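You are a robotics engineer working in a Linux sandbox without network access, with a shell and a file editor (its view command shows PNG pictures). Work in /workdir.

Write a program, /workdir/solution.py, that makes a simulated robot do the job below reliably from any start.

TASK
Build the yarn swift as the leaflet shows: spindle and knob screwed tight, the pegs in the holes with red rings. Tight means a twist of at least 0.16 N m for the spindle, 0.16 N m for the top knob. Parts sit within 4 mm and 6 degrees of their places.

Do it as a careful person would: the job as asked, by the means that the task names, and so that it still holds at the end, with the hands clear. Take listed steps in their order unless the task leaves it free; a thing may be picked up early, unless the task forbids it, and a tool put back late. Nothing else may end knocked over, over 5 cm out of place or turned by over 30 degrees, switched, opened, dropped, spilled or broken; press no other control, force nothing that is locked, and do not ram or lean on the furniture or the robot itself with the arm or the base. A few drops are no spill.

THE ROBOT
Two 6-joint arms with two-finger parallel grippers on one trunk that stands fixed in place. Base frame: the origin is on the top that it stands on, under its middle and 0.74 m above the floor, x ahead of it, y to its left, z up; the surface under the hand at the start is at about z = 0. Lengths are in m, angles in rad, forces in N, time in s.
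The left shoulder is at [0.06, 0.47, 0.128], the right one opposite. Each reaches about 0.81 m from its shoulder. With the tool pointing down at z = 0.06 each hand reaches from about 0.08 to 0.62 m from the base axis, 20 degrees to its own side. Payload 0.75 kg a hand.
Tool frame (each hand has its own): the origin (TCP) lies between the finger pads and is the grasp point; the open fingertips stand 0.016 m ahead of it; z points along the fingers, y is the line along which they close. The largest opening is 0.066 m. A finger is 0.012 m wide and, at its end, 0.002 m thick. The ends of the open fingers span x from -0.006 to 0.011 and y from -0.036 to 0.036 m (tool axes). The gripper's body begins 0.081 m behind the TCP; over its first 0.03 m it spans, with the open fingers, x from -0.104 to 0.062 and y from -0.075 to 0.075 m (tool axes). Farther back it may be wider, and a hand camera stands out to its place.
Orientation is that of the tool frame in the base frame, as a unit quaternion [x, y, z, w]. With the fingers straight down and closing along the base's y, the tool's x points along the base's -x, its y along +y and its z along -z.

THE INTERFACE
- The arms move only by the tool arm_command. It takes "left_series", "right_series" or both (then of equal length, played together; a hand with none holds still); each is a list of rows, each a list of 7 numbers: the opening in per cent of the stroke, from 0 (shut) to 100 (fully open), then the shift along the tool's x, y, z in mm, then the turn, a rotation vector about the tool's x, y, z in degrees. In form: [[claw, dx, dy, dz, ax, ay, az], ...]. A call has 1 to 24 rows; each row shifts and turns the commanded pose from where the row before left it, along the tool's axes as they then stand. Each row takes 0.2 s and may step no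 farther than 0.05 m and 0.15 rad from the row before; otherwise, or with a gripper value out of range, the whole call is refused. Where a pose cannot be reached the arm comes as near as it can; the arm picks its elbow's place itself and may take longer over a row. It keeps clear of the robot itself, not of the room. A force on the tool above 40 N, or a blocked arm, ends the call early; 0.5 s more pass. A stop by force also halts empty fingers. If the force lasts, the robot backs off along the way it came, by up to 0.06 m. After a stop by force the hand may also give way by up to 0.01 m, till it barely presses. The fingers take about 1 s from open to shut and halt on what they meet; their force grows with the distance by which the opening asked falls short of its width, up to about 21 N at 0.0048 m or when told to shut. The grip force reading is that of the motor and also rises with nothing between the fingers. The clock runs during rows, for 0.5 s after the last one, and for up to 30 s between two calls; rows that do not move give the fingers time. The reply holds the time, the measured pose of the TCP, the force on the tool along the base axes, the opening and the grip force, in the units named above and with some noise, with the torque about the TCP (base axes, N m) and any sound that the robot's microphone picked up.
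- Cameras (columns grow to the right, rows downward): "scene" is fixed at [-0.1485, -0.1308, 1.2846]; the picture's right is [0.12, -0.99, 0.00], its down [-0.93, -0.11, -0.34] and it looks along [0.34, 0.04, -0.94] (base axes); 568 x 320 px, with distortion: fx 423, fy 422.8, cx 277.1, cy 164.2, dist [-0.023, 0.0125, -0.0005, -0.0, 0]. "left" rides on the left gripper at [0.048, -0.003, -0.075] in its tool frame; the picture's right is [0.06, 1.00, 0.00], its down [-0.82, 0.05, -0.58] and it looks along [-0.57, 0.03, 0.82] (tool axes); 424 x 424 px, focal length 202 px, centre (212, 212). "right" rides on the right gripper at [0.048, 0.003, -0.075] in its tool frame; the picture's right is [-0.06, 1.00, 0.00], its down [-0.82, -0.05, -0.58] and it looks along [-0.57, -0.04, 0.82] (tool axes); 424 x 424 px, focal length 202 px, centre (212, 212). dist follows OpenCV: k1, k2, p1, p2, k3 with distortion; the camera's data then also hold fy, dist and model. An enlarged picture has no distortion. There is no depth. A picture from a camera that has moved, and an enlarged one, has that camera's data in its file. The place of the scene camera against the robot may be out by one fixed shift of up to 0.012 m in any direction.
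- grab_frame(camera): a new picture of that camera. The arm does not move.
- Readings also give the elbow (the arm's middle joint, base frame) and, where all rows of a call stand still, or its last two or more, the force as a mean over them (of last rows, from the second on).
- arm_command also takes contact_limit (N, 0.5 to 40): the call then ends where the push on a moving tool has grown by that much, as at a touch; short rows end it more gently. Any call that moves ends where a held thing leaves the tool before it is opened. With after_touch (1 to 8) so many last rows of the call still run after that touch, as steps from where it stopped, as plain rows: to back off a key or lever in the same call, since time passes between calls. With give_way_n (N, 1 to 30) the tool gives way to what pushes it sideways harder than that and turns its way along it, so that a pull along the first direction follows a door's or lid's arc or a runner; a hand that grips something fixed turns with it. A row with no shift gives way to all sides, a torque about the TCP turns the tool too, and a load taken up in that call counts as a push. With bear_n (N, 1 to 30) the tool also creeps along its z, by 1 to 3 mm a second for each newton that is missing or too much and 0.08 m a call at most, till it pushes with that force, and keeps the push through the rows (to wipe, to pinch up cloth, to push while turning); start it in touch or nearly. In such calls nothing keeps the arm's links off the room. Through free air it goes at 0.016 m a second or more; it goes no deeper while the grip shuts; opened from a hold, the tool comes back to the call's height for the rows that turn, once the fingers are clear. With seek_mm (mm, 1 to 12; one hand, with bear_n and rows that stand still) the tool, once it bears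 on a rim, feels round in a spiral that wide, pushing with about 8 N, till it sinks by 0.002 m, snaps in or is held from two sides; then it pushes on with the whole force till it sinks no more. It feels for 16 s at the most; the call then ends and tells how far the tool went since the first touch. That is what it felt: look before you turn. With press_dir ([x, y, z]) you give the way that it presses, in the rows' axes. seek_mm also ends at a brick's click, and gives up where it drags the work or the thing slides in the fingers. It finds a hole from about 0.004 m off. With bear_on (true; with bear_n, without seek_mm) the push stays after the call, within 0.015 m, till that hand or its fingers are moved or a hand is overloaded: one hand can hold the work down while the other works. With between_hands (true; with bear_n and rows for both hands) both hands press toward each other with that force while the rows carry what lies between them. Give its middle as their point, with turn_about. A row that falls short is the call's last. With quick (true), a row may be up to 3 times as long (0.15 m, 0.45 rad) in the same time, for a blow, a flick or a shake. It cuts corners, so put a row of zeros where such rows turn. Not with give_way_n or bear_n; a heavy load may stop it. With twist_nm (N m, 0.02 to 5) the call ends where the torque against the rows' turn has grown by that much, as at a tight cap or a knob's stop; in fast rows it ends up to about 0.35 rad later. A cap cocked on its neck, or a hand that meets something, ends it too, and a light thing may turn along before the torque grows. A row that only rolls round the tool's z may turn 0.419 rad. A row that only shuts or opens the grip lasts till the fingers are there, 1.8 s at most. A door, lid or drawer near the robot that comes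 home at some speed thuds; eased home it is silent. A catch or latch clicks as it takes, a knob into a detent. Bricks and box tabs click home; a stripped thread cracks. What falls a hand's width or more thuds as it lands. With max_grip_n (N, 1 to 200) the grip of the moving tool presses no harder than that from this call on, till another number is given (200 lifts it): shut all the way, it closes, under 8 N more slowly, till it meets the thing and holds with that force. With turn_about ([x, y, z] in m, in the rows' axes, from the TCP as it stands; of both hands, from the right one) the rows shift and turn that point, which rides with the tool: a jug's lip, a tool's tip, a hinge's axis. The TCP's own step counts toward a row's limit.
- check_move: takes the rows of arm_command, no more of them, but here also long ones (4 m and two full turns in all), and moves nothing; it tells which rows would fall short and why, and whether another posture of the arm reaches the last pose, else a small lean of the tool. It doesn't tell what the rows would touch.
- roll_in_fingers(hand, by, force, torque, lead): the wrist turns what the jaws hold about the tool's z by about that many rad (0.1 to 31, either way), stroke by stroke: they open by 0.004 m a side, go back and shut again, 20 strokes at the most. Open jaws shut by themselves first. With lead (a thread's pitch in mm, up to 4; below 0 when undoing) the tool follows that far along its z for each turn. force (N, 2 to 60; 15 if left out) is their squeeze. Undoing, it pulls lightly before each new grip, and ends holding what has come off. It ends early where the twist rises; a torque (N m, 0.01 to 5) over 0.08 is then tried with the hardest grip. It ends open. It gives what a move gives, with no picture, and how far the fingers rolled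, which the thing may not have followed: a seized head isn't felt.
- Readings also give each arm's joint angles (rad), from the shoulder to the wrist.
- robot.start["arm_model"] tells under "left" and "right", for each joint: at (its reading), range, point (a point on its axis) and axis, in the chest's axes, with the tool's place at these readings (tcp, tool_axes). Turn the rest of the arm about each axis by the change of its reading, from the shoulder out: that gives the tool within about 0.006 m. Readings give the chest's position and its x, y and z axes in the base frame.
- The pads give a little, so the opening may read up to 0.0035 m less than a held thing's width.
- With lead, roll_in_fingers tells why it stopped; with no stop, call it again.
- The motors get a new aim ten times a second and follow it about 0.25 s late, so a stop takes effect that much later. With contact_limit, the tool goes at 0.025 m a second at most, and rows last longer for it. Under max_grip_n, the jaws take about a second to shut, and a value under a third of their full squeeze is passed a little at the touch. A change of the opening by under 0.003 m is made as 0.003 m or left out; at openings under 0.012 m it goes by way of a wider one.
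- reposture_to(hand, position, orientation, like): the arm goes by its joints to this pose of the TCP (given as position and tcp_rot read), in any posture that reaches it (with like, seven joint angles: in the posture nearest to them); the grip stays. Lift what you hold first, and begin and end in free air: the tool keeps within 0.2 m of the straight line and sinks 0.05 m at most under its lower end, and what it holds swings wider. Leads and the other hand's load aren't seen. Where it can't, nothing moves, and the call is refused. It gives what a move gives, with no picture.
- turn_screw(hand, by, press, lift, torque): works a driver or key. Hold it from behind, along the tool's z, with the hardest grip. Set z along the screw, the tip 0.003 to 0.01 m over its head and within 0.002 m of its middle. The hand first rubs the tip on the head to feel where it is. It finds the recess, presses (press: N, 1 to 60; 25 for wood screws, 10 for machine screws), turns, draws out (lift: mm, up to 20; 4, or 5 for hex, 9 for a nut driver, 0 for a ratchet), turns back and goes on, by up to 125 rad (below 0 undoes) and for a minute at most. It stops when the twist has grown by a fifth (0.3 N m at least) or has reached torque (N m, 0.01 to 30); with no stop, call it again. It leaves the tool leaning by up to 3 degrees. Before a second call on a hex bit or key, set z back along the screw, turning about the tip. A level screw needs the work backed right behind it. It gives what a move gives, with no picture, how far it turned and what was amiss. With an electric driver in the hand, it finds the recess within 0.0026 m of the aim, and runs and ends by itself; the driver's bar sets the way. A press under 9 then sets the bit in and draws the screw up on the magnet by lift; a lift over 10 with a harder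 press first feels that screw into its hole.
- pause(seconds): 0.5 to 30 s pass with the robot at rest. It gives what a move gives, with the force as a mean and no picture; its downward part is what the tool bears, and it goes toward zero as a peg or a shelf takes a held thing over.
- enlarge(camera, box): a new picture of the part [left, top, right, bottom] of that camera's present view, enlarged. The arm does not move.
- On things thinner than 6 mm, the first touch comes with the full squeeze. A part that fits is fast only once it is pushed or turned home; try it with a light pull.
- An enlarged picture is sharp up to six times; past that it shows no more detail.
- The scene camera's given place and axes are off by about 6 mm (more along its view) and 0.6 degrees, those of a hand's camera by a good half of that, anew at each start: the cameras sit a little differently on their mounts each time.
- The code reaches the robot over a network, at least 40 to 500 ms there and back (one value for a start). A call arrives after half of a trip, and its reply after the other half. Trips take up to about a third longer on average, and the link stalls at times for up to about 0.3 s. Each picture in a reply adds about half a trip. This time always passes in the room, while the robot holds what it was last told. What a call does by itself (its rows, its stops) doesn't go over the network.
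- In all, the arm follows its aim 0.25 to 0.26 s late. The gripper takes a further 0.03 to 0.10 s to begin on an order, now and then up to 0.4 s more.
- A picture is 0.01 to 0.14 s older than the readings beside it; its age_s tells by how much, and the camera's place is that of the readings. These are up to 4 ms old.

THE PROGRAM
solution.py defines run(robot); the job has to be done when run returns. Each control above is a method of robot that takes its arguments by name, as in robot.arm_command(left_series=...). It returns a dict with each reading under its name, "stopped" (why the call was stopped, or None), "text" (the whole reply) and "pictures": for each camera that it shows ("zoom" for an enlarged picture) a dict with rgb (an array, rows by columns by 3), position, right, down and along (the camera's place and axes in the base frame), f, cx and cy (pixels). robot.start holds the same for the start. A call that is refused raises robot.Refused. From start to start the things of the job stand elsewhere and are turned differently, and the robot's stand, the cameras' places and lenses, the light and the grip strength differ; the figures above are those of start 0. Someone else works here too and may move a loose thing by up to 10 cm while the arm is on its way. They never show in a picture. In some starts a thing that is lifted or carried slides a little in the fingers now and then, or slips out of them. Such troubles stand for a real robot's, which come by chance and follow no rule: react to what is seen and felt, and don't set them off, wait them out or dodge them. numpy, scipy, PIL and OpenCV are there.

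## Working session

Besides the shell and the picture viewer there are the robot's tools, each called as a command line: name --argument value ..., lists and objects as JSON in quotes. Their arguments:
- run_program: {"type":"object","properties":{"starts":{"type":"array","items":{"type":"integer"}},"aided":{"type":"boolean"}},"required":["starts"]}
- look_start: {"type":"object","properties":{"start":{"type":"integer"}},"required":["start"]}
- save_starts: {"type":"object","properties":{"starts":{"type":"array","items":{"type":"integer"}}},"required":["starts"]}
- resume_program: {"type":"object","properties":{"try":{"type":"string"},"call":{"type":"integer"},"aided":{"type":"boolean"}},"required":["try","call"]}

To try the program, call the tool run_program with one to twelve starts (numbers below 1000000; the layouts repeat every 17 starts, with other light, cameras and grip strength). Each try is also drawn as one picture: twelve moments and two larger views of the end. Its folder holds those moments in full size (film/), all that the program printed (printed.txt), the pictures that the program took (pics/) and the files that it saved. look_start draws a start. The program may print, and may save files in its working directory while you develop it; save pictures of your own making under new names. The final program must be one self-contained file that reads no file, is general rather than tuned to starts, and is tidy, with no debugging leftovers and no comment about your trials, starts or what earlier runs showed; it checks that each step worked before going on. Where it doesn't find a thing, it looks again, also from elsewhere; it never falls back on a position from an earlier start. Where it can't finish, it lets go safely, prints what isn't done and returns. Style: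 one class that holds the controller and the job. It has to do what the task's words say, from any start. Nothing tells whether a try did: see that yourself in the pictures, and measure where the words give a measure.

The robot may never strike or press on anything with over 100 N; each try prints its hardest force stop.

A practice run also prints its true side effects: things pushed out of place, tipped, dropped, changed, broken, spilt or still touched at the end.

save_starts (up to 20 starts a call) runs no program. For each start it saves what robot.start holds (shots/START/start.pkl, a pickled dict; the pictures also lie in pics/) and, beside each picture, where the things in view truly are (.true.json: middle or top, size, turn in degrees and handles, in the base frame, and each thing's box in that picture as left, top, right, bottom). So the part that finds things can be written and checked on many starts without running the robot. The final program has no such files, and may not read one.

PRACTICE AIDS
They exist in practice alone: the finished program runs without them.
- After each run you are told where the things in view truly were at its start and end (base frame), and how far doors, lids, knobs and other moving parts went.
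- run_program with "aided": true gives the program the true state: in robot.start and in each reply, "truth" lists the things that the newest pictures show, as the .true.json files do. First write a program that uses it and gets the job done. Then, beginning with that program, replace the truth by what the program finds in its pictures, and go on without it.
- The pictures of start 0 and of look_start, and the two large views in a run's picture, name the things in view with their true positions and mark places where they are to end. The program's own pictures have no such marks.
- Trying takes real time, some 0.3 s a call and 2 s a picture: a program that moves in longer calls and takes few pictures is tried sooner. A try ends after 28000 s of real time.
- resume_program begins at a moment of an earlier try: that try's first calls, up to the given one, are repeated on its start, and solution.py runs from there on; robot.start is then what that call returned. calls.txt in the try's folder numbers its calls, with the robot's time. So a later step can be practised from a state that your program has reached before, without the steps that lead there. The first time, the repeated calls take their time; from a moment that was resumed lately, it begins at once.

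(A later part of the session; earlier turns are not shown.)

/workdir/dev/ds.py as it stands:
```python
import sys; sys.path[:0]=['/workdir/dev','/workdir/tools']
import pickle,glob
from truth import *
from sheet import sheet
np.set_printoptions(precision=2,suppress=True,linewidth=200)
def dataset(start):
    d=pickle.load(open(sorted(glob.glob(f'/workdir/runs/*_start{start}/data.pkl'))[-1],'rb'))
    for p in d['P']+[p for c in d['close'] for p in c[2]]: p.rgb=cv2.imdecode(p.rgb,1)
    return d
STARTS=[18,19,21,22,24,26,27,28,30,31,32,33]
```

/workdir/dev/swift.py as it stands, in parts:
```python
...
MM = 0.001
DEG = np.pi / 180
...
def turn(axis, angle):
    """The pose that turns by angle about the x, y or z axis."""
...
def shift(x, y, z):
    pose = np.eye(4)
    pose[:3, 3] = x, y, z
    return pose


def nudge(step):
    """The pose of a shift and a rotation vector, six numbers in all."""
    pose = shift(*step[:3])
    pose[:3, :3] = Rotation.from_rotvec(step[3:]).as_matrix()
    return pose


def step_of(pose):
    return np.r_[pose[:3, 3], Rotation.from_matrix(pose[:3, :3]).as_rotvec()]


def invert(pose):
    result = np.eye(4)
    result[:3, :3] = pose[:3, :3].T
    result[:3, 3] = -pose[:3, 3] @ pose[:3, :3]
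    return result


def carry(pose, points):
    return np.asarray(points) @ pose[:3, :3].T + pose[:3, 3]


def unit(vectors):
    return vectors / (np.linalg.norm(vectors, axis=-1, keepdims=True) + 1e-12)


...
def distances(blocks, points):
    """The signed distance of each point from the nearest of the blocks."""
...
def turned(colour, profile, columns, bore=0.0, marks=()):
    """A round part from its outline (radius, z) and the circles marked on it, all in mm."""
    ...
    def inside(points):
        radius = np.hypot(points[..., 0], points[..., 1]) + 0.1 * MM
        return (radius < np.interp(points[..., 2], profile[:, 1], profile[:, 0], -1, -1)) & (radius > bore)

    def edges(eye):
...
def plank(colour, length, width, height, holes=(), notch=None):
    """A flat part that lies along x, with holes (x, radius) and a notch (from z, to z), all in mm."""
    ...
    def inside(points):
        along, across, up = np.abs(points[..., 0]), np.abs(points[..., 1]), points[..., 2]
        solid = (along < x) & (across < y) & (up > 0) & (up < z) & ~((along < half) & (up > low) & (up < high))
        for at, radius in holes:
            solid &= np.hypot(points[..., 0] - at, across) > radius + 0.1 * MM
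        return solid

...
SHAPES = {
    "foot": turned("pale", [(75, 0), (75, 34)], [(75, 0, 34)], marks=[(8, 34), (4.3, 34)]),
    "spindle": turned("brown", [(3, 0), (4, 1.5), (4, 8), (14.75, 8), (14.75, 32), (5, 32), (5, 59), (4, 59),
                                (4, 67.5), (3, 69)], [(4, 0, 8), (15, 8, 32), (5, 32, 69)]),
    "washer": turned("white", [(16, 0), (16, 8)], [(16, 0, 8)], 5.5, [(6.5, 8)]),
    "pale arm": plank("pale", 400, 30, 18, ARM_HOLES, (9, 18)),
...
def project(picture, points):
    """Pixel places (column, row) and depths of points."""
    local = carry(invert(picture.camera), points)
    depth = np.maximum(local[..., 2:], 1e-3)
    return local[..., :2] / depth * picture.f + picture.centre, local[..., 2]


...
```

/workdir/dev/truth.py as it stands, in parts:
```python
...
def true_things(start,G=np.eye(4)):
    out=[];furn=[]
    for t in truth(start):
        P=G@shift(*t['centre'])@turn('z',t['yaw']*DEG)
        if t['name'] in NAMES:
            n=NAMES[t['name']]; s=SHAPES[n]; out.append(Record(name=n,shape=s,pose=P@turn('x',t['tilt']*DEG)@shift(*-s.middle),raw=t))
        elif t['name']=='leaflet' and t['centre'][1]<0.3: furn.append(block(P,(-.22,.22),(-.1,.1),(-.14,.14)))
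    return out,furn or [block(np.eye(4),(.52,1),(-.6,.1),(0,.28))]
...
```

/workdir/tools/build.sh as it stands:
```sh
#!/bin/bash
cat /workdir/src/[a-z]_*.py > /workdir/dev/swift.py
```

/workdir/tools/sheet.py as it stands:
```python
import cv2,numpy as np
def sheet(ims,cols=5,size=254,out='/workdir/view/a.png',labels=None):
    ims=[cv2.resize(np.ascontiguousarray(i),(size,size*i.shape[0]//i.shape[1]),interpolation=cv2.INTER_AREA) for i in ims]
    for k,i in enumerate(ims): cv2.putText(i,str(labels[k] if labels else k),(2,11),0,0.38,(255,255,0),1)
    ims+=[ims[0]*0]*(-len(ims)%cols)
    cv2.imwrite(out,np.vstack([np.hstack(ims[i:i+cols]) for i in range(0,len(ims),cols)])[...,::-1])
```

View /workdir/view/a.png

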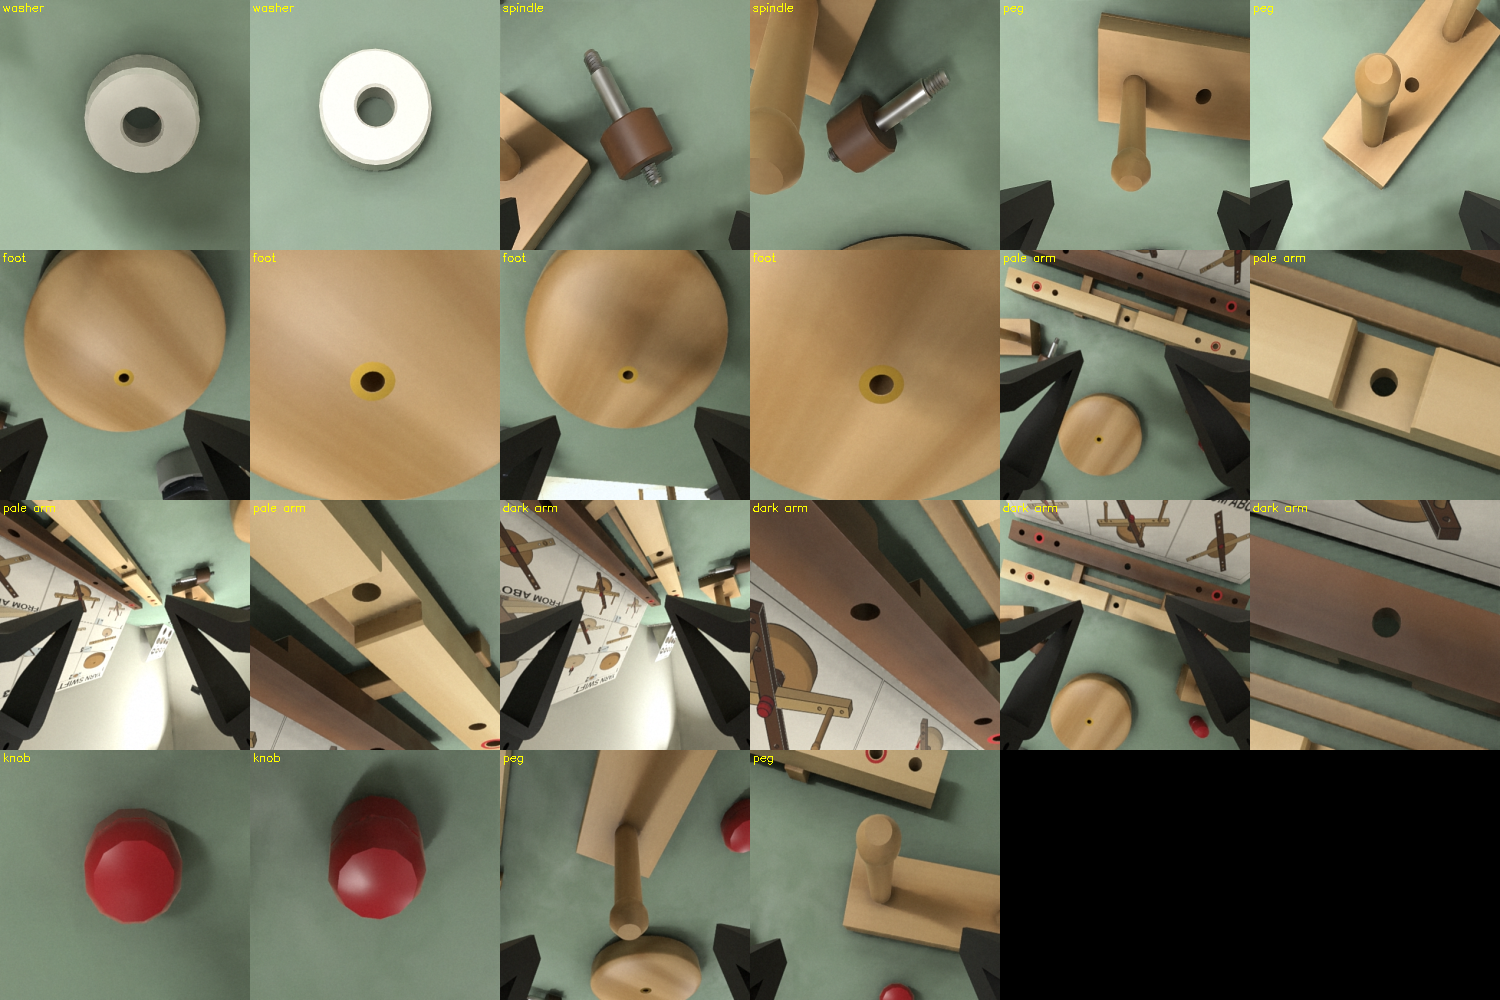

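View /workdir/view/b.png

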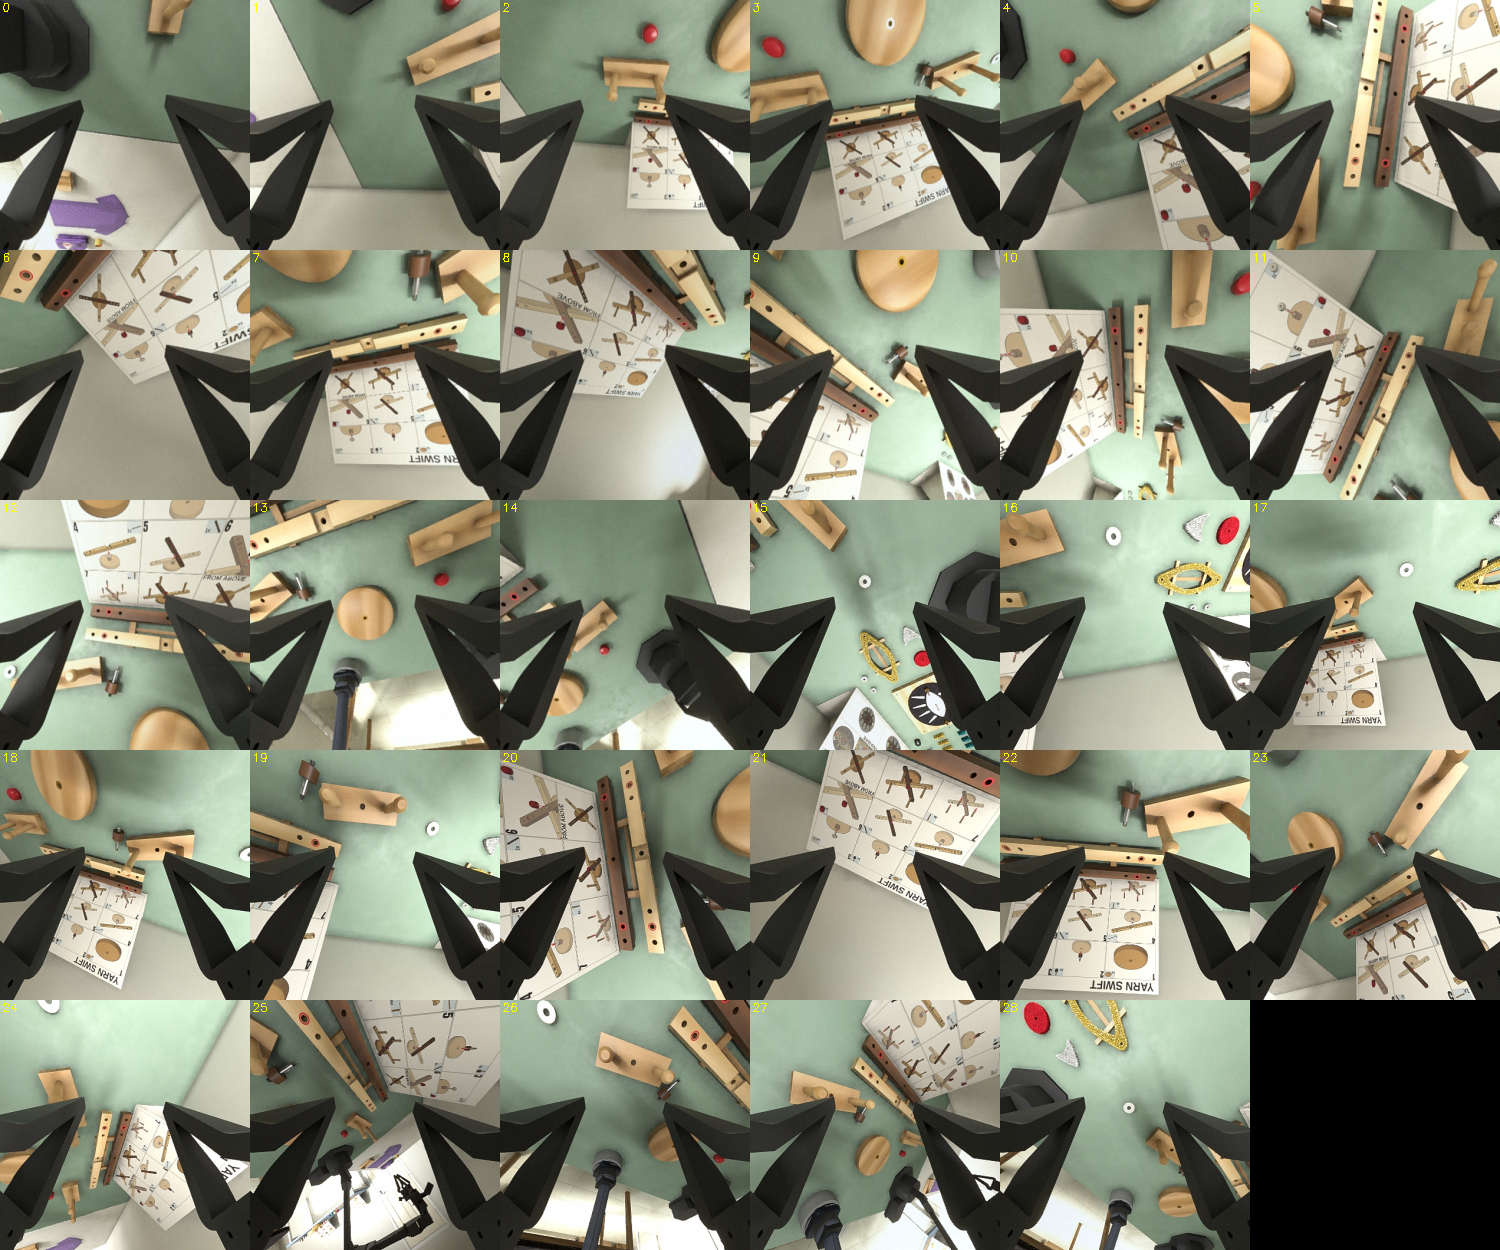

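```bash
cd /workdir; cat > src/c_vision2.py <<'E'


def sample(image, places):
    """The image's values at pixel places, which may lie between pixels."""
    flat = places.reshape(len(places), -1, 2).astype(np.float32)
    values = cv2.remap(image, flat, None, cv2.INTER_LINEAR, borderMode=cv2.BORDER_REPLICATE)
    return values.reshape(places.shape[:-1] + image.shape[2:])


def in_view(picture, points, blocks=()):
    """Which points lie in the picture and behind neither the robot nor the blocks."""
    places, depth = project(picture, points)
    shown = (depth > 0.02) & (places.min(1) > 2) & (places.max(1) < len(picture.rgb) - 3)
    eye = picture.camera[:3, 3]
    rays, balls = points[shown] - eye, picture.robot[:, :3] - eye
    along = unit(rays) @ balls.T
    hidden = ((balls**2).sum(1) - along**2 < picture.robot[:, 3]**2) & (along < np.linalg.norm(rays, axis=1)[:, None])
    hidden = (hidden & (along > 0.03)).any(1)
    if len(blocks) and len(rays):
        steps = points[shown, None] - unit(rays)[:, None] * np.linspace(0.006, 0.15, 16)[:, None]
        hidden |= (distances(blocks, steps.reshape(-1, 3)).reshape(len(rays), -1) < 0).any(1)
    shown[shown] = ~hidden
    return shown


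def outline(picture, shape, pose, blocks=()):
    """Points of the shape's edges that the picture shows, and their tangents, in the shape's axes."""
    eye = carry(invert(pose), picture.camera[:3, 3])
    points, tangents = shape.edges(eye)
    steps = points[:, None] + unit(eye - points)[:, None] * np.geomspace(0.5 * MM, 0.15, 26)[:, None]
    shown = ~shape.inside(steps).any(1)
    shown[shown] = in_view(picture, carry(pose, points[shown]), blocks)
    return points[shown], tangents[shown]


def nearest_edges(picture, places, normals, reach):
    """How far along its normal each place lies from a clear edge, and how clear and near that is (0 to 1)."""
    stride = max(1.0, np.median(reach) / 4)
    steps = np.arange(-10, 11) * stride
    tangents = normals[:, None, None, ::-1] * (1, -1)
    grid = places[:, None, None] + normals[:, None, None] * steps[:, None, None] \
        + tangents * np.linspace(-2, 2, 5)[:, None] * stride
    profile = sample(picture.tone, grid).mean(2)
    slope = np.linalg.norm(profile[:, 2:] - profile[:, :-2], axis=2)
    before, peak, after = slope[:, :-2], slope[:, 1:-1], slope[:, 2:]
    offsets = steps[2:-2] + 0.5 * stride * (before - after) / np.minimum(before - 2 * peak + after, -1e-6)
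    weights = ((peak >= before) & (peak > after)) * peak**2 / (peak**2 + 0.08**2)
    weights = weights * np.exp(-0.5 * (offsets / reach[:, None])**2)
    best = np.arange(len(places)), weights.argmax(1)
    return offsets[best], weights[best]


def fit(pictures, shape, pose, spread, reach=3 * MM, blocks=(), axes=None):
    """Move the shape till its edges lie on those of the pictures. Returns its pose and how well they do (0 to 1).

    spread tells how far it may shift along and turn about the axes (those of the base if none are given)."""
    frame = shift(*carry(pose, shape.middle)) @ (np.eye(4) if axes is None else shift(*-axes[:3, 3]) @ axes)
    first, values, quality = pose, np.zeros(6), 0.0
    spread = np.asarray(spread, float)
    for index, width in enumerate(np.r_[np.geomspace(reach, 0.3 * MM, 10), 0.3 * MM, 0.3 * MM]):
        if index % 4 == 0:
            outlines = [(picture, *outline(picture, shape, pose, blocks)) for picture in pictures]
        normal, pull, found = np.eye(6), -values, []
        for picture, points, tangents in outlines:
            if len(points) < 5:
                continue
            world = carry(pose, points)
            places, depth = project(picture, world)
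            along = project(picture, carry(pose, points + 1e-4 * tangents))[0] - places
            normals = unit(along)[:, ::-1] * (1, -1)
            pixels = np.maximum(width * picture.f / depth, 0.8)
            offsets, weights = nearest_edges(picture, places, normals, pixels)
            across = np.c_[normals, -(normals * (places - picture.centre)).sum(1) / picture.f]
            across = across * (picture.f / depth)[:, None] @ picture.camera[:3, :3].T @ frame[:3, :3]
            slopes = np.c_[across, np.cross(carry(invert(frame), world), across)] * spread
            scaled = slopes.T * weights / pixels**2 * min(1, 60 / len(points))
            normal, pull = normal + scaled @ slopes, pull + scaled @ offsets
            found.append(weights)
        if not found:
            return first, 0.0
        values = values + np.linalg.solve(normal, pull)
        pose = frame @ nudge(values * spread) @ invert(frame) @ first
        quality = np.concatenate(found).sum() / (sum(map(len, found)) + 10)
    return pose, quality
E
sed -i 's/src\/\[a-z\]_\*.py/src\/[a-z]_*.py/' tools/build.sh; mv src/c_vision2.py src/c_x.py; ls src; tools/build.sh
cat >> dev/ds.py <<'E'
def tone(p):
    p.tone=np.log(cv2.GaussianBlur(p.rgb.astype(np.float32),(0,0),0.7)+25); return p
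def draw(p,items,scale=1):
    im=cv2.resize(p.rgb,None,fx=scale,fy=scale,interpolation=cv2.INTER_CUBIC)
    for shape,pose in items:
        pts,_=outline(p,shape,pose)
        for u in project(p,carry(pose,pts))[0]: cv2.circle(im,tuple((((u+.5)*scale-.5)*16).astype(int)),12,(0,0,255),-1,cv2.LINE_AA,4)
    return im
E
cat > /tmp/t1.py <<'E'
from dev.ds import *
import time
d=dataset(24); ims=[];lab=[]
for name,pose,pics in d['close']:
    s=SHAPES[name]; pics=[tone(p) for p in pics]
    if not pics: continue
    t=time.time()
    sp=[.005,.005,.002,.01,.01,.05]
    best=max((fit(pics,s,pose@shift(*s.middle)@turn('x',a)@shift(*-s.middle),sp) for a in ((0,np.pi) if name=='spindle' else (0,))),key=lambda r:r[1])
    print(name,round(best[1],2),(carry(best[0],s.middle)-carry(pose,s.middle))*1000,step_of(best[0]@invert(pose))[3:]/DEG,round(time.time()-t,2))
    ims+=[draw(p,[(s,best[0])]) for p in pics];lab+=[name]*len(pics)
sheet([ims[i] for i in (0,1,2,3,4,5,6,7,10,11,18,19)],4,400)
E
PYTHONPATH=. python /tmp/t1.py
```

```text
a_geometry.py
b_shapes.py
c_vision.py
c_x.py
d_motion.pyTraceback (most recent call last):
  File "/tmp/t1.py", line 1, in <module>
    from dev.ds import *
  File "/workdir/dev/ds.py", line 3, in <module>
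    from truth import *
  File "/workdir/dev/truth.py", line 2, in <module>
    from swift import *
  File "/workdir/dev/swift.py", line 12, in <module>
    import cv2
ModuleNotFoundError: No module named 'cv2'
```

View /workdir/view/a.png

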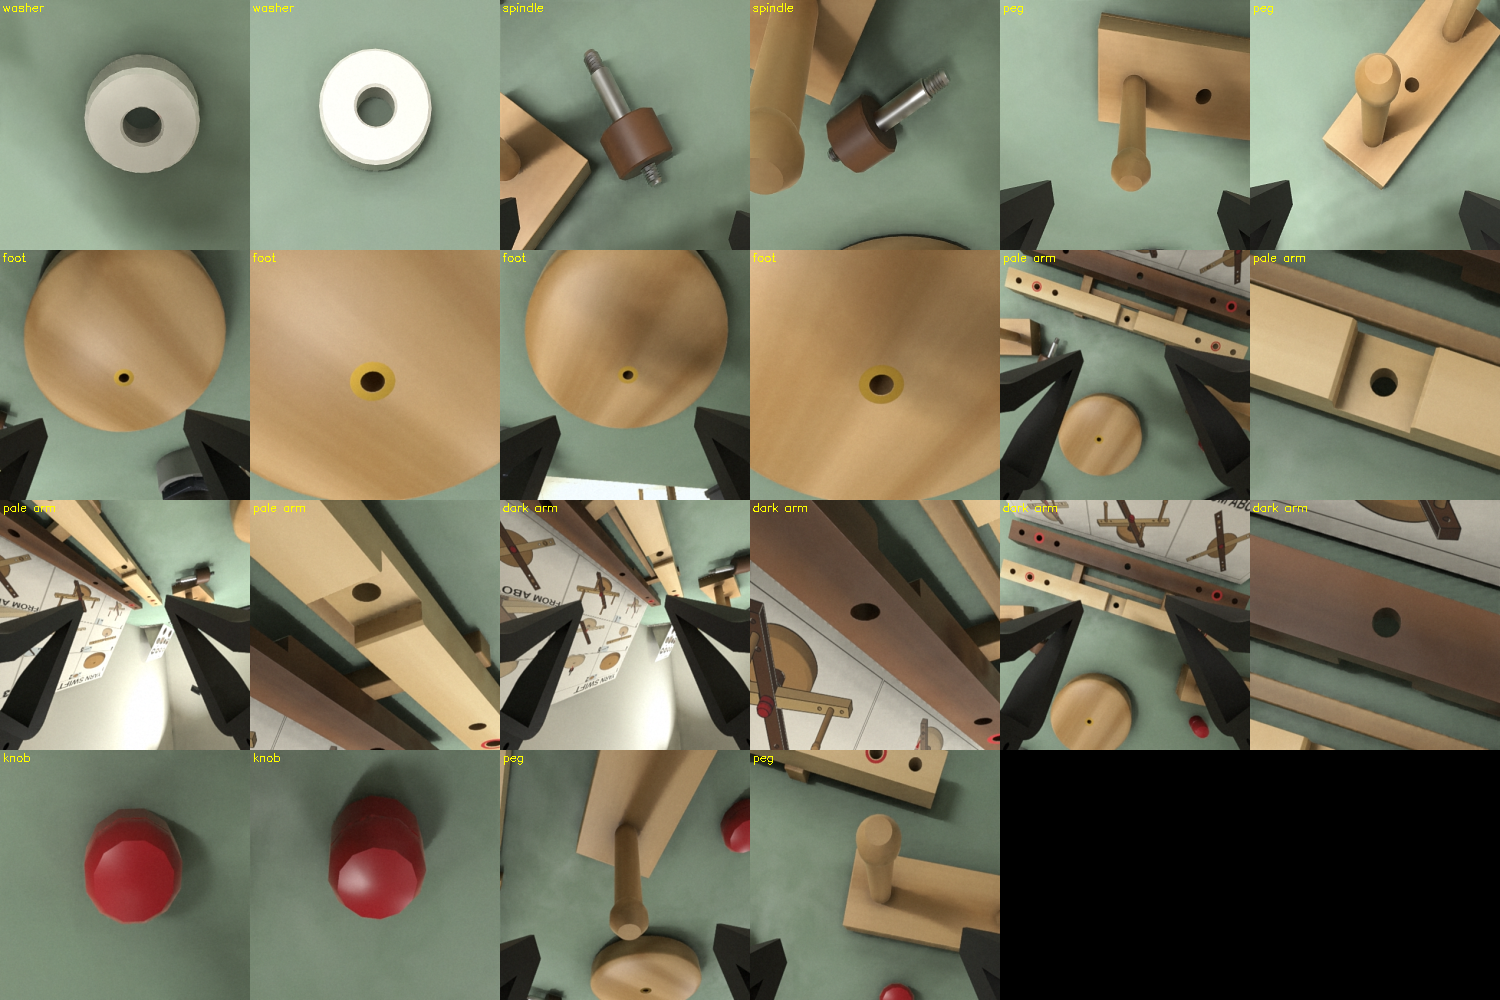

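```bash
cd /workdir; cat > tools/py <<'E'
#!/bin/bash
cd /workdir; tools/build.sh; OMP_NUM_THREADS=1 OPENBLAS_NUM_THREADS=1 PYTHONPATH=$PYTHONPATH:/workdir python "$@"
E
chmod +x tools/py; tools/py /tmp/t1.py
```

```text
washer 0.7 [ 4.87 -1.91 -0.61] [0.34 0.15 0.03] 0.08
spindle 0.12 [-0.3   0.38  0.12] [-0.04  0.    1.21] 0.15
peg 0.63 [ 4.61 -2.62 -1.12] [ 0.18  0.31 -0.03] 0.07
foot 0.46 [ 1.92 -1.07 -0.15] [-0.03 -0.64  0.5 ] 0.09
pale arm 0.7 [ 0.78 -2.32 -2.81] [ 0.32  0.3  -0.37] 0.2
dark arm 0.67 [ 2.11 -2.56 -3.64] [ 0.12  0.44 -0.43] 0.16
knob 0.46 [ 0.02 -1.56 -5.28] [0.07 1.41 0.39] 0.05
peg 0.58 [-0.31 -2.07 -2.36] [ 0.3   0.57 -0.09] 0.07
```

View /workdir/view/a.png

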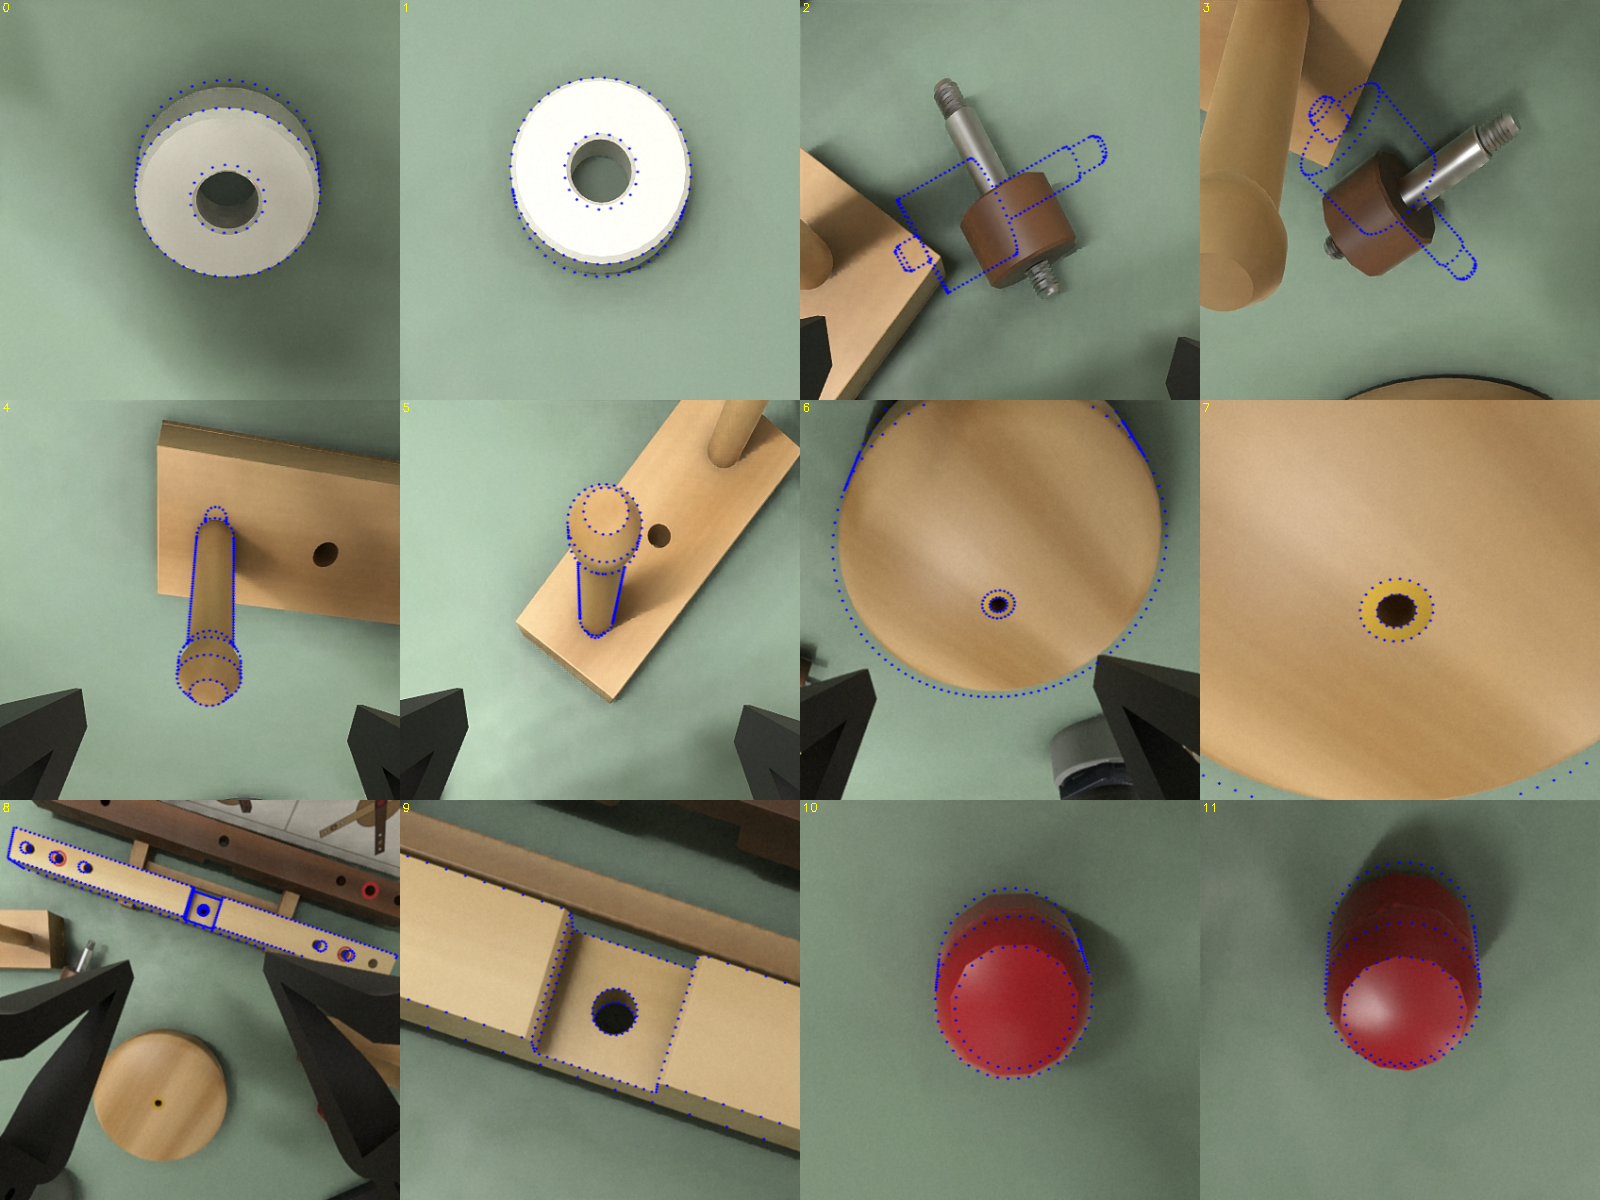

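```bash
cd /workdir; cat > /tmp/t2.py <<'E'
from dev.ds import *
ims=[]
def crop(p,X,r):
    u,z=project(p,X); w=r*p.f/z; M=np.array([[200/w,0,200-200/w*u[0]],[0,200/w,200-200/w*u[1]]]); return cv2.warpAffine(p.rgb,M,(400,400),flags=cv2.INTER_CUBIC)
K=[];G=[];F=[]
for st in STARTS:
    d=dataset(st)
    for name,pose,pics in d['close']:
        for p in pics:
            X=carry(pose,SHAPES[name].middle); el=unit(p.camera[:3,3]-X)[2]
            if name=='knob': K.append((el,crop(p,X,.024)))
            if name=='peg': G.append((el,crop(p,carry(pose,[0,0,.094]),.024)))
    for p in d['P']:
        pose=[c[1] for c in d['close'] if c[0]=='foot'][0]; X=carry(pose,[0,0,.017]); u,z=project(p,X)
        if z<.3 and 60<u[0]<360 and 50<u[1]<160: F.append((unit(p.camera[:3,3]-X)[2],crop(p,X,.09)))
for L in K,G,F: L.sort(key=lambda a:a[0]); ims+=[a[1] for a in L[:4]]; print([a[0].round(2) for a in L[:4]])
sheet(ims,4,380)
E
tools/py /tmp/t2.py
```

```text
[np.float64(0.81), np.float64(0.82), np.float64(0.82), np.float64(0.82)]
[np.float64(0.8), np.float64(0.8), np.float64(0.81), np.float64(0.81)]
[np.float64(0.69), np.float64(0.73), np.float64(0.73), np.float64(0.74)]
```

View /workdir/view/a.png

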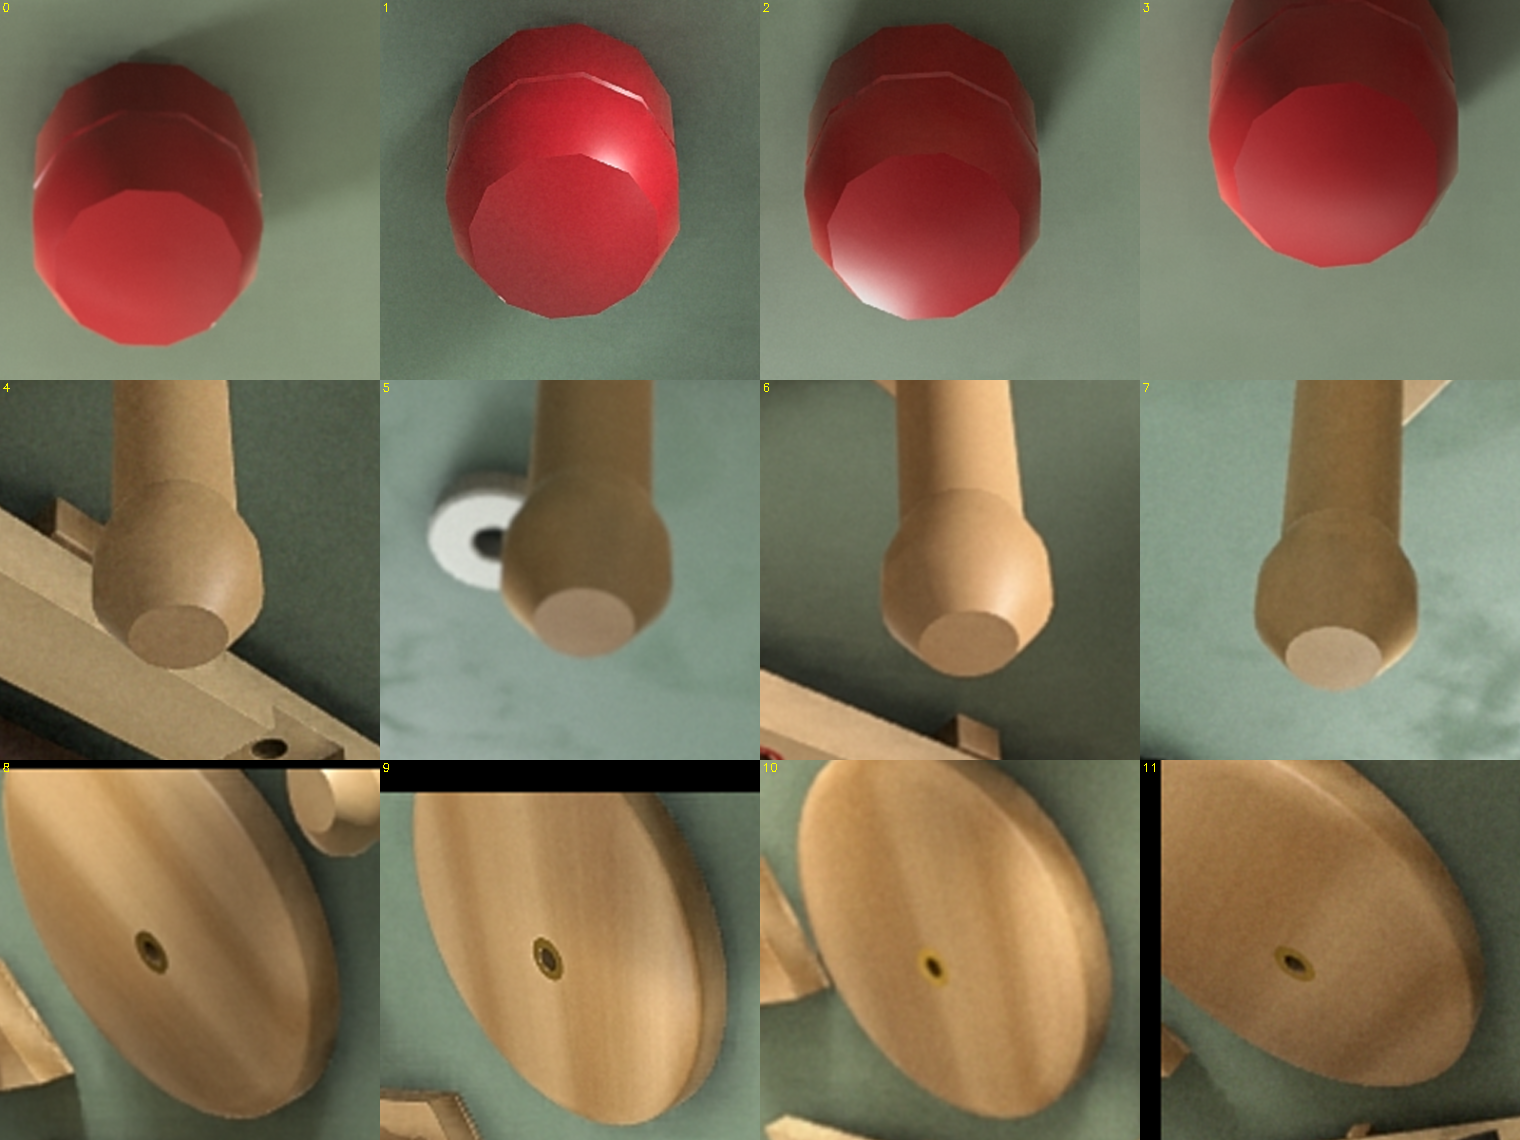

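```bash
cd /workdir; sed -i "s/pose=P@turn('x',t\['tilt'\]\*DEG)/pose=P@turn('y' if n=='spindle' else 'x',t['tilt']*DEG)/" dev/truth.py
cat > /tmp/t3.py <<'E'
from dev.ds import *
import time
which=sys.argv[1:]
def arm(p,col,n): return plank(col,400,30,18,[(0,p[0])]+[(s*a,p[1]) for s in(-1,1) for a in p[2:5]],n)
M={'knob':(lambda p:turned('red',[(p[0],0),(p[1],p[2]),(p[3],24)],[(15,0,24)]),[14.7,14.2,18,11]),
'peg':(lambda p:turned('pale',[(p[0],16),(p[0],p[1]),(p[2],p[3]),(p[2],p[4]),(p[5],106)],[(15,0,24)]),[8,88,10.3,94,100,6]),
'foot':(lambda p:turned('pale',[(75,0),(75,p[0]),(p[1],34)],[(75,0,34)],marks=[(p[2],34),(p[3],34)]),[29,70,8,4.3]),
'washer':(lambda p:turned('white',[(p[0],p[1]),(p[0],p[2]),(p[3],8)],[(16,0,8)],p[4],[(p[4],p[2]),(p[5],8)]),[16,1,7,15,5.5,6.5]),
'spindle':(lambda p:turned('brown',[(p[0],0),(4,p[1]),(4,p[2]),(p[3],p[2]),(p[3],p[4]),(5,p[4]),(5,p[5]),(4,p[5]),(4,p[6]),(p[7],69)],[(15,0,69)]),[3,1.5,9,14.7,33,59,67.5,3]),
'pale arm':(lambda p:arm(p,'pale',(9,18)),[5.4,5,126,156,186]),'dark arm':(lambda p:arm(p,'pale',(0,9)),[5.4,5,126,156,186])}
D={n:[] for n in which}
for st in STARTS:
    d=dataset(st); T,_=true_things(st,d['G'])
    for name,pose,pics in d['close']:
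        if name in which and len(pics)>1:
            if name=='spindle': pose=[t.pose for t in T if t.name==name][0]
            D[name].append([st,pose,[tone(p) for p in pics]])
for name in which:
    make,p=M[name]; p=np.array(p,float); s=make(p); sp=[.005,.005,.003,.01,.01,.05]; L=[]
    for st,pose,pics in D[name]:
        c=[pose@shift(*s.middle)@turn('x',a)@shift(*-s.middle) for a in ((0,np.pi) if name=='spindle' else (0,))]
        f,q=max((fit(pics,s,shift(*o)@c1,sp) for c1 in c for o in [(0,0,0),(.004,0,0),(-.004,0,0),(0,.004,0),(0,-.004,0)]),key=lambda r:r[1])
        print(name,st,pics[0].hand,round(q,2),(carry(f,s.middle)-carry(pose,s.middle))*1000,step_of(f@invert(pose))[3:]/DEG if name!='spindle' else '')
        if q>0.33: L.append([f,pics])
    L=L[:12]
    def score(p,keep=False):
        s=make(p); R=[fit(pics,s,f,sp,0.7*MM) for f,pics in L]
        if keep:
            for l,r in zip(L,R): l[0]=r[0]
        return np.mean([r[1] for r in R])
    best=score(p,True)
    for h in (1,0.5,0.25,0.12):
        for i in range(len(p)):
            for sg in (1,-1):
                n=0
                while n<4:
                    q=p.copy(); q[i]+=sg*h; v=score(q)
                    if v<=best: break
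                    p,best=q,score(q,True); n+=1
                if n: break
        print(name,h,p,round(best,3),flush=True)
E
(tools/py /tmp/t3.py knob foot washer 'dark arm' > /tmp/o1.txt 2>&1 &  sleep 1; tools/py /tmp/t3.py peg spindle 'pale arm' > /tmp/o2.txt 2>&1; wait); cat /tmp/o1.txt /tmp/o2.txt
```

```text
knob 18 right 0.09 [5.39 1.59 0.52] [-0.09 -0.01 -0.01]
knob 19 right 0.47 [-2.86 -4.47 -0.66] [-0.33 -0.07 -0.02]
knob 21 right 0.48 [-2.36 -2.45 -0.09] [-0.03  0.72 -0.03]
knob 22 right 0.51 [-1.47  0.07  1.62] [ 0.27  0.05 -0.  ]
knob 24 right 0.47 [ 0.24 -1.87 -2.51] [0.39 0.71 0.05]
knob 26 right 0.47 [ 1.57 -0.23 -2.81] [-0.17 -0.92 -0.06]
knob 27 right 0.4 [ 7.76  1.63 -1.16] [0.21 0.18 0.  ]
knob 28 right 0.44 [ 0.2   3.3  -1.13] [0.3  0.16 0.03]
knob 30 right 0.28 [-6.49 -0.98 -1.11] [0.09 0.05 0.01]
knob 31 right 0.4 [-7.71  1.52 -1.73] [0.12 0.3  0.06]
knob 32 right 0.52 [ 0.42 -2.8  -0.16] [0.09 0.02 0.08]
knob 33 right 0.46 [ 4.48  1.71 -0.49] [-0.07 -0.03 -0.02]
knob 1 [14.7 14.2 17.  12. ] 0.472
knob 0.5 [14.2 14.7 18.  12. ] 0.579
knob 0.25 [13.95 14.7  17.75 11.75] 0.598
knob 0.12 [14.19 14.82 17.51 11.75] 0.615
foot 18 right 0.36 [ 5.65  6.32 -1.99] [-0.15 -1.22  0.21]
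foot 19 right 0.5 [-0.48 -2.97  0.85] [-1.7  -0.29  4.49]
foot 21 right 0.51 [-0.37 -3.49 -0.09] [-1.45 -1.08  3.01]
foot 22 right 0.46 [-1.31 -0.54  0.66] [-1.88 -0.72 -2.01]
foot 24 right 0.45 [ 1.8  -1.34 -0.41] [-1.18 -0.45  1.77]
foot 26 right 0.47 [ 3.19 -0.49 -0.86] [ 0.54 -1.27 -4.38]
foot 27 right 0.48 [ 5.27  2.74 -1.48] [ 0.65 -1.51  0.54]
foot 28 right 0.46 [-2.14  3.52 -0.73] [-0.93 -1.09 -1.94]
foot 30 right 0.39 [-5.46 -4.   -0.05] [-0.99 -0.07 -0.01]
foot 31 right 0.43 [-6.31 -0.36 -1.88] [-1.36 -0.5   1.38]
foot 32 right 0.47 [ 0.59 -3.13  1.05] [-1.59  0.38  4.5 ]
foot 33 right 0.48 [2.44 2.11 0.35] [ 0.64 -1.47 -0.59]
foot 1 [26.  68.   8.   4.3] 0.533
foot 0.5 [27.5 67.5  8.   3.8] 0.571
foot 0.25 [27.25 67.    7.75  4.05] 0.587
foot 0.12 [27.13 67.    7.87  3.93] 0.595
washer 18 right 0.74 [ 5.51  2.71 -0.62] [ 0.19  0.21 -0.  ]
washer 19 left 0.47 [ 2.33 -3.75  1.9 ] [ 0.05 -0.14  0.  ]
washer 21 left 0.3 [-1.37 -4.29  2.  ] [-0.12 -0.37 -0.  ]
washer 22 left 0.69 [-1.41  1.14  1.11] [-0.02 -0.13 -0.02]
washer 24 left 0.75 [ 4.85 -1.9   0.4 ] [ 0.34  0.31 -0.03]
washer 26 left 0.71 [ 2.96 -1.43  0.19] [-0.05  0.08 -0.03]
washer 27 left 0.81 [ 1.54  5.05 -0.68] [ 0.2   0.27 -0.01]
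washer 28 left 0.71 [-4.27  5.51 -0.97] [-0.04  0.27 -0.01]
washer 30 left 0.62 [-0.17 -4.53  2.34] [ 0.01  0.07 -0.03]
washer 31 left 0.71 [-5.4  -3.9  -3.13] [-0.11  0.46  0.  ]
washer 32 left 0.77 [3.92 0.14 1.  ] [-0.08 -0.15 -0.01]
washer 33 left 0.74 [-0.04  3.05  0.66] [-0.21  0.09  0.01]
washer 1 [16.   1.   7.  15.   5.5  5.5] 0.736
washer 0.5 [16.   1.   7.  15.   5.5  6. ] 0.746
washer 0.25 [16.    1.    6.75 15.    5.5   6.  ] 0.752
washer 0.12 [16.    0.76  6.75 15.    5.5   6.  ] 0.756
dark arm 18 right 0.15 [ 5.54  3.04 -0.34] [-0.12 -0.2  -0.77]
dark arm 19 right 0.69 [ 0.11 -4.32  2.28] [ 0.38 -0.32  0.12]
dark arm 21 right 0.61 [-1.44 -5.01  1.62] [-0.3   0.07 -0.65]
dark arm 22 right 0.67 [-1.43  0.41  2.  ] [-0.57 -0.21  0.13]
dark arm 24 right 0.66 [ 2.1  -2.56 -3.62] [ 0.2   0.44 -0.39]
dark arm 26 right 0.74 [ 2.97 -0.43 -2.53] [-0.22 -0.1   0.26]
dark arm 27 right 0.7 [ 5.52  5.65 -1.86] [-0.37 -0.48  0.78]
dark arm 28 right 0.71 [-1.42  6.21 -1.89] [-0.11  0.32  0.01]
dark arm 30 right 0.54 [-6.01 -0.1   2.65] [-0.24 -0.23 -1.24]
dark arm 31 right 0.32 [-6.82 -0.64 -0.06] [-1.24 -0.15 -0.31]
dark arm 32 right 0.69 [-0.56 -3.32  2.32] [ 0.17 -0.74  0.23]
dark arm 33 right 0.64 [1.99 3.52 0.27] [-0.33 -0.36 -0.19]
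dark arm 1 [  5.4   1.  125.  156.  186. ] 0.693
dark arm 0.5 [  5.4   0.  124.5 155.  185. ] 0.706
dark arm 0.25 [  5.15   0.   124.75 154.75 185.  ] 0.711
dark arm 0.12 [  5.27   0.   124.51 154.75 185.  ] 0.713
peg 18 left 0.62 [1.17 8.92 0.05] [-0.48  0.42  0.06]
peg 18 right 0.16 [ 6.87 -1.29 -1.02] [-0.36 -0.42  0.03]
peg 19 left 0.55 [ 2.28 -2.72  0.99] [ 0.18 -0.17  0.06]
peg 19 right 0.64 [-0.67 -3.59  1.15] [ 0.2  -0.17  0.06]
peg 21 left 0.71 [ 1.28 -1.28  0.69] [-0.28  0.33  0.  ]
peg 21 right 0.61 [-2.3  -3.55  0.24] [-0.39 -0.15 -0.06]
peg 22 left 0.66 [-1.29  1.13  0.32] [-0.13 -0.12  0.01]
peg 22 right 0.73 [-1.88  0.59  1.34] [-0.26 -0.19  0.  ]
peg 24 left 0.7 [ 4.6  -2.63 -1.06] [ 0.21  0.3  -0.  ]
peg 24 right 0.61 [-0.32 -2.07 -2.34] [ 0.31  0.64 -0.13]
peg 26 left 0.58 [ 2.64 -1.93 -0.88] [0.03 0.43 0.05]
peg 26 right 0.65 [ 2.79 -0.34 -1.05] [0.21 0.29 0.95]
peg 27 left 0.64 [ 2.34  3.06 -0.29] [-0.15  0.03 -0.  ]
peg 27 right 0.64 [ 7.08  3.4  -0.54] [-0.27 -0.01  0.26]
peg 28 left 0.64 [-3.98  1.96 -1.07] [ 0.03  0.12 -0.19]
peg 28 right 0.56 [-0.51  4.39 -0.78] [-0.1   0.06  0.03]
peg 30 left 0.56 [-0.08 -7.52  1.78] [-0.37 -0.2  -0.21]
peg 30 right 0.26 [-1.8  -5.23 -0.27] [ 0.16 -0.08  0.  ]
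peg 31 left 0.62 [-4.78 -3.39 -1.76] [ 0.18  0.48 -0.04]
peg 31 right 0.45 [-7.31 -2.02 -2.13] [-0.97 -0.    0.42]
peg 32 left 0.63 [ 2.42 -0.09  0.21] [-0.05 -0.31  0.  ]
peg 32 right 0.54 [ 0.96 -1.32 -0.69] [ 0.4  -0.38  0.01]
peg 33 left 0.66 [ 0.81  2.31 -0.15] [-0.15 -0.09  0.01]
peg 33 right 0.63 [ 2.95  2.5  -0.04] [ 0.18  0.04 -0.05]
peg 1 [  8.   88.   10.3  93.  100.    6. ] 0.645
peg 0.5 [  8.   88.   10.3  93.5 100.    6. ] 0.647
peg 0.25 [  8.   88.   10.3  93.5 100.    6. ] 0.647
peg 0.12 [ 7.88 88.12 10.42 93.74 99.88  6.  ] 0.657
spindle 18 left 0.23 [ 0.39  3.71 -0.94] 
spindle 19 left 0.45 [ 3.91 -2.87 -0.44] 
spindle 21 left 0.49 [ 2.25 -3.56 -0.46] 
spindle 22 left 0.42 [-1.28  0.52  1.27] 
spindle 24 left 0.46 [ 3.19 -1.56 -1.6 ] 
spindle 26 left 0.44 [ 2.91 -1.29 -0.75] 
spindle 27 left 0.13 [ 0.7  -2.3   0.36] 
spindle 28 left 0.46 [-2.45  2.64 -1.65] 
spindle 30 right 0.16 [-0.05  2.94 -0.41] 
spindle 31 left 0.33 [-3.27 -2.42 -1.88] 
spindle 32 left 0.48 [ 3.89 -1.18  1.63] 
spindle 33 left 0.49 [0.38 1.79 0.14] 
spindle 1 [ 3.   5.5 11.  14.7 31.  59.  64.5  3. ] 0.583
spindle 0.5 [ 3.   5.5 11.  14.7 31.  59.5 64.5  3. ] 0.584
spindle 0.25 [ 3.    5.25 10.75 14.45 31.   59.5  64.75  3.  ] 0.586
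spindle 0.12 [ 3.    5.49 10.51 14.45 31.   59.5  64.63  3.  ] 0.59
pale arm 18 right 0.41 [4.44 0.85 1.91] [0.04 0.2  1.59]
pale arm 19 right 0.37 [ 0.19 -4.06  6.05] [-0.18 -0.13 -0.55]
pale arm 21 right 0.56 [-0.19 -4.33 -0.11] [-0.07  0.69 -0.54]
pale arm 22 right 0.66 [-1.58  0.16  1.32] [0.46 0.66 0.45]
pale arm 24 right 0.7 [ 0.79 -2.32 -2.83] [ 0.32  0.31 -0.37]
pale arm 26 right 0.74 [ 2.61 -0.92 -2.35] [0.2  0.18 0.37]
pale arm 27 right 0.67 [ 5.25  4.45 -1.54] [0.29 0.38 1.1 ]
pale arm 28 right 0.7 [-1.38  4.98 -0.97] [0.02 0.49 0.34]
pale arm 30 right 0.47 [-4.95 -1.85  0.24] [ 0.17  0.32 -0.9 ]
pale arm 31 right 0.62 [-6.07 -1.62 -3.4 ] [ 0.38  0.67 -0.52]
pale arm 32 right 0.68 [ 0.59 -2.53  0.87] [0.44 0.38 0.33]
pale arm 33 right 0.66 [2.6  2.88 0.29] [0.1  0.52 0.42]
pale arm 1 [  5.4   2.  126.  156.  186. ] 0.624
pale arm 0.5 [  5.4   1.5 125.5 155.5 185.5] 0.626
pale arm 0.25 [  5.15   1.5  125.5  155.25 185.25] 0.63
pale arm 0.12 [  5.15   1.14 125.14 155.01 185.01] 0.632
```

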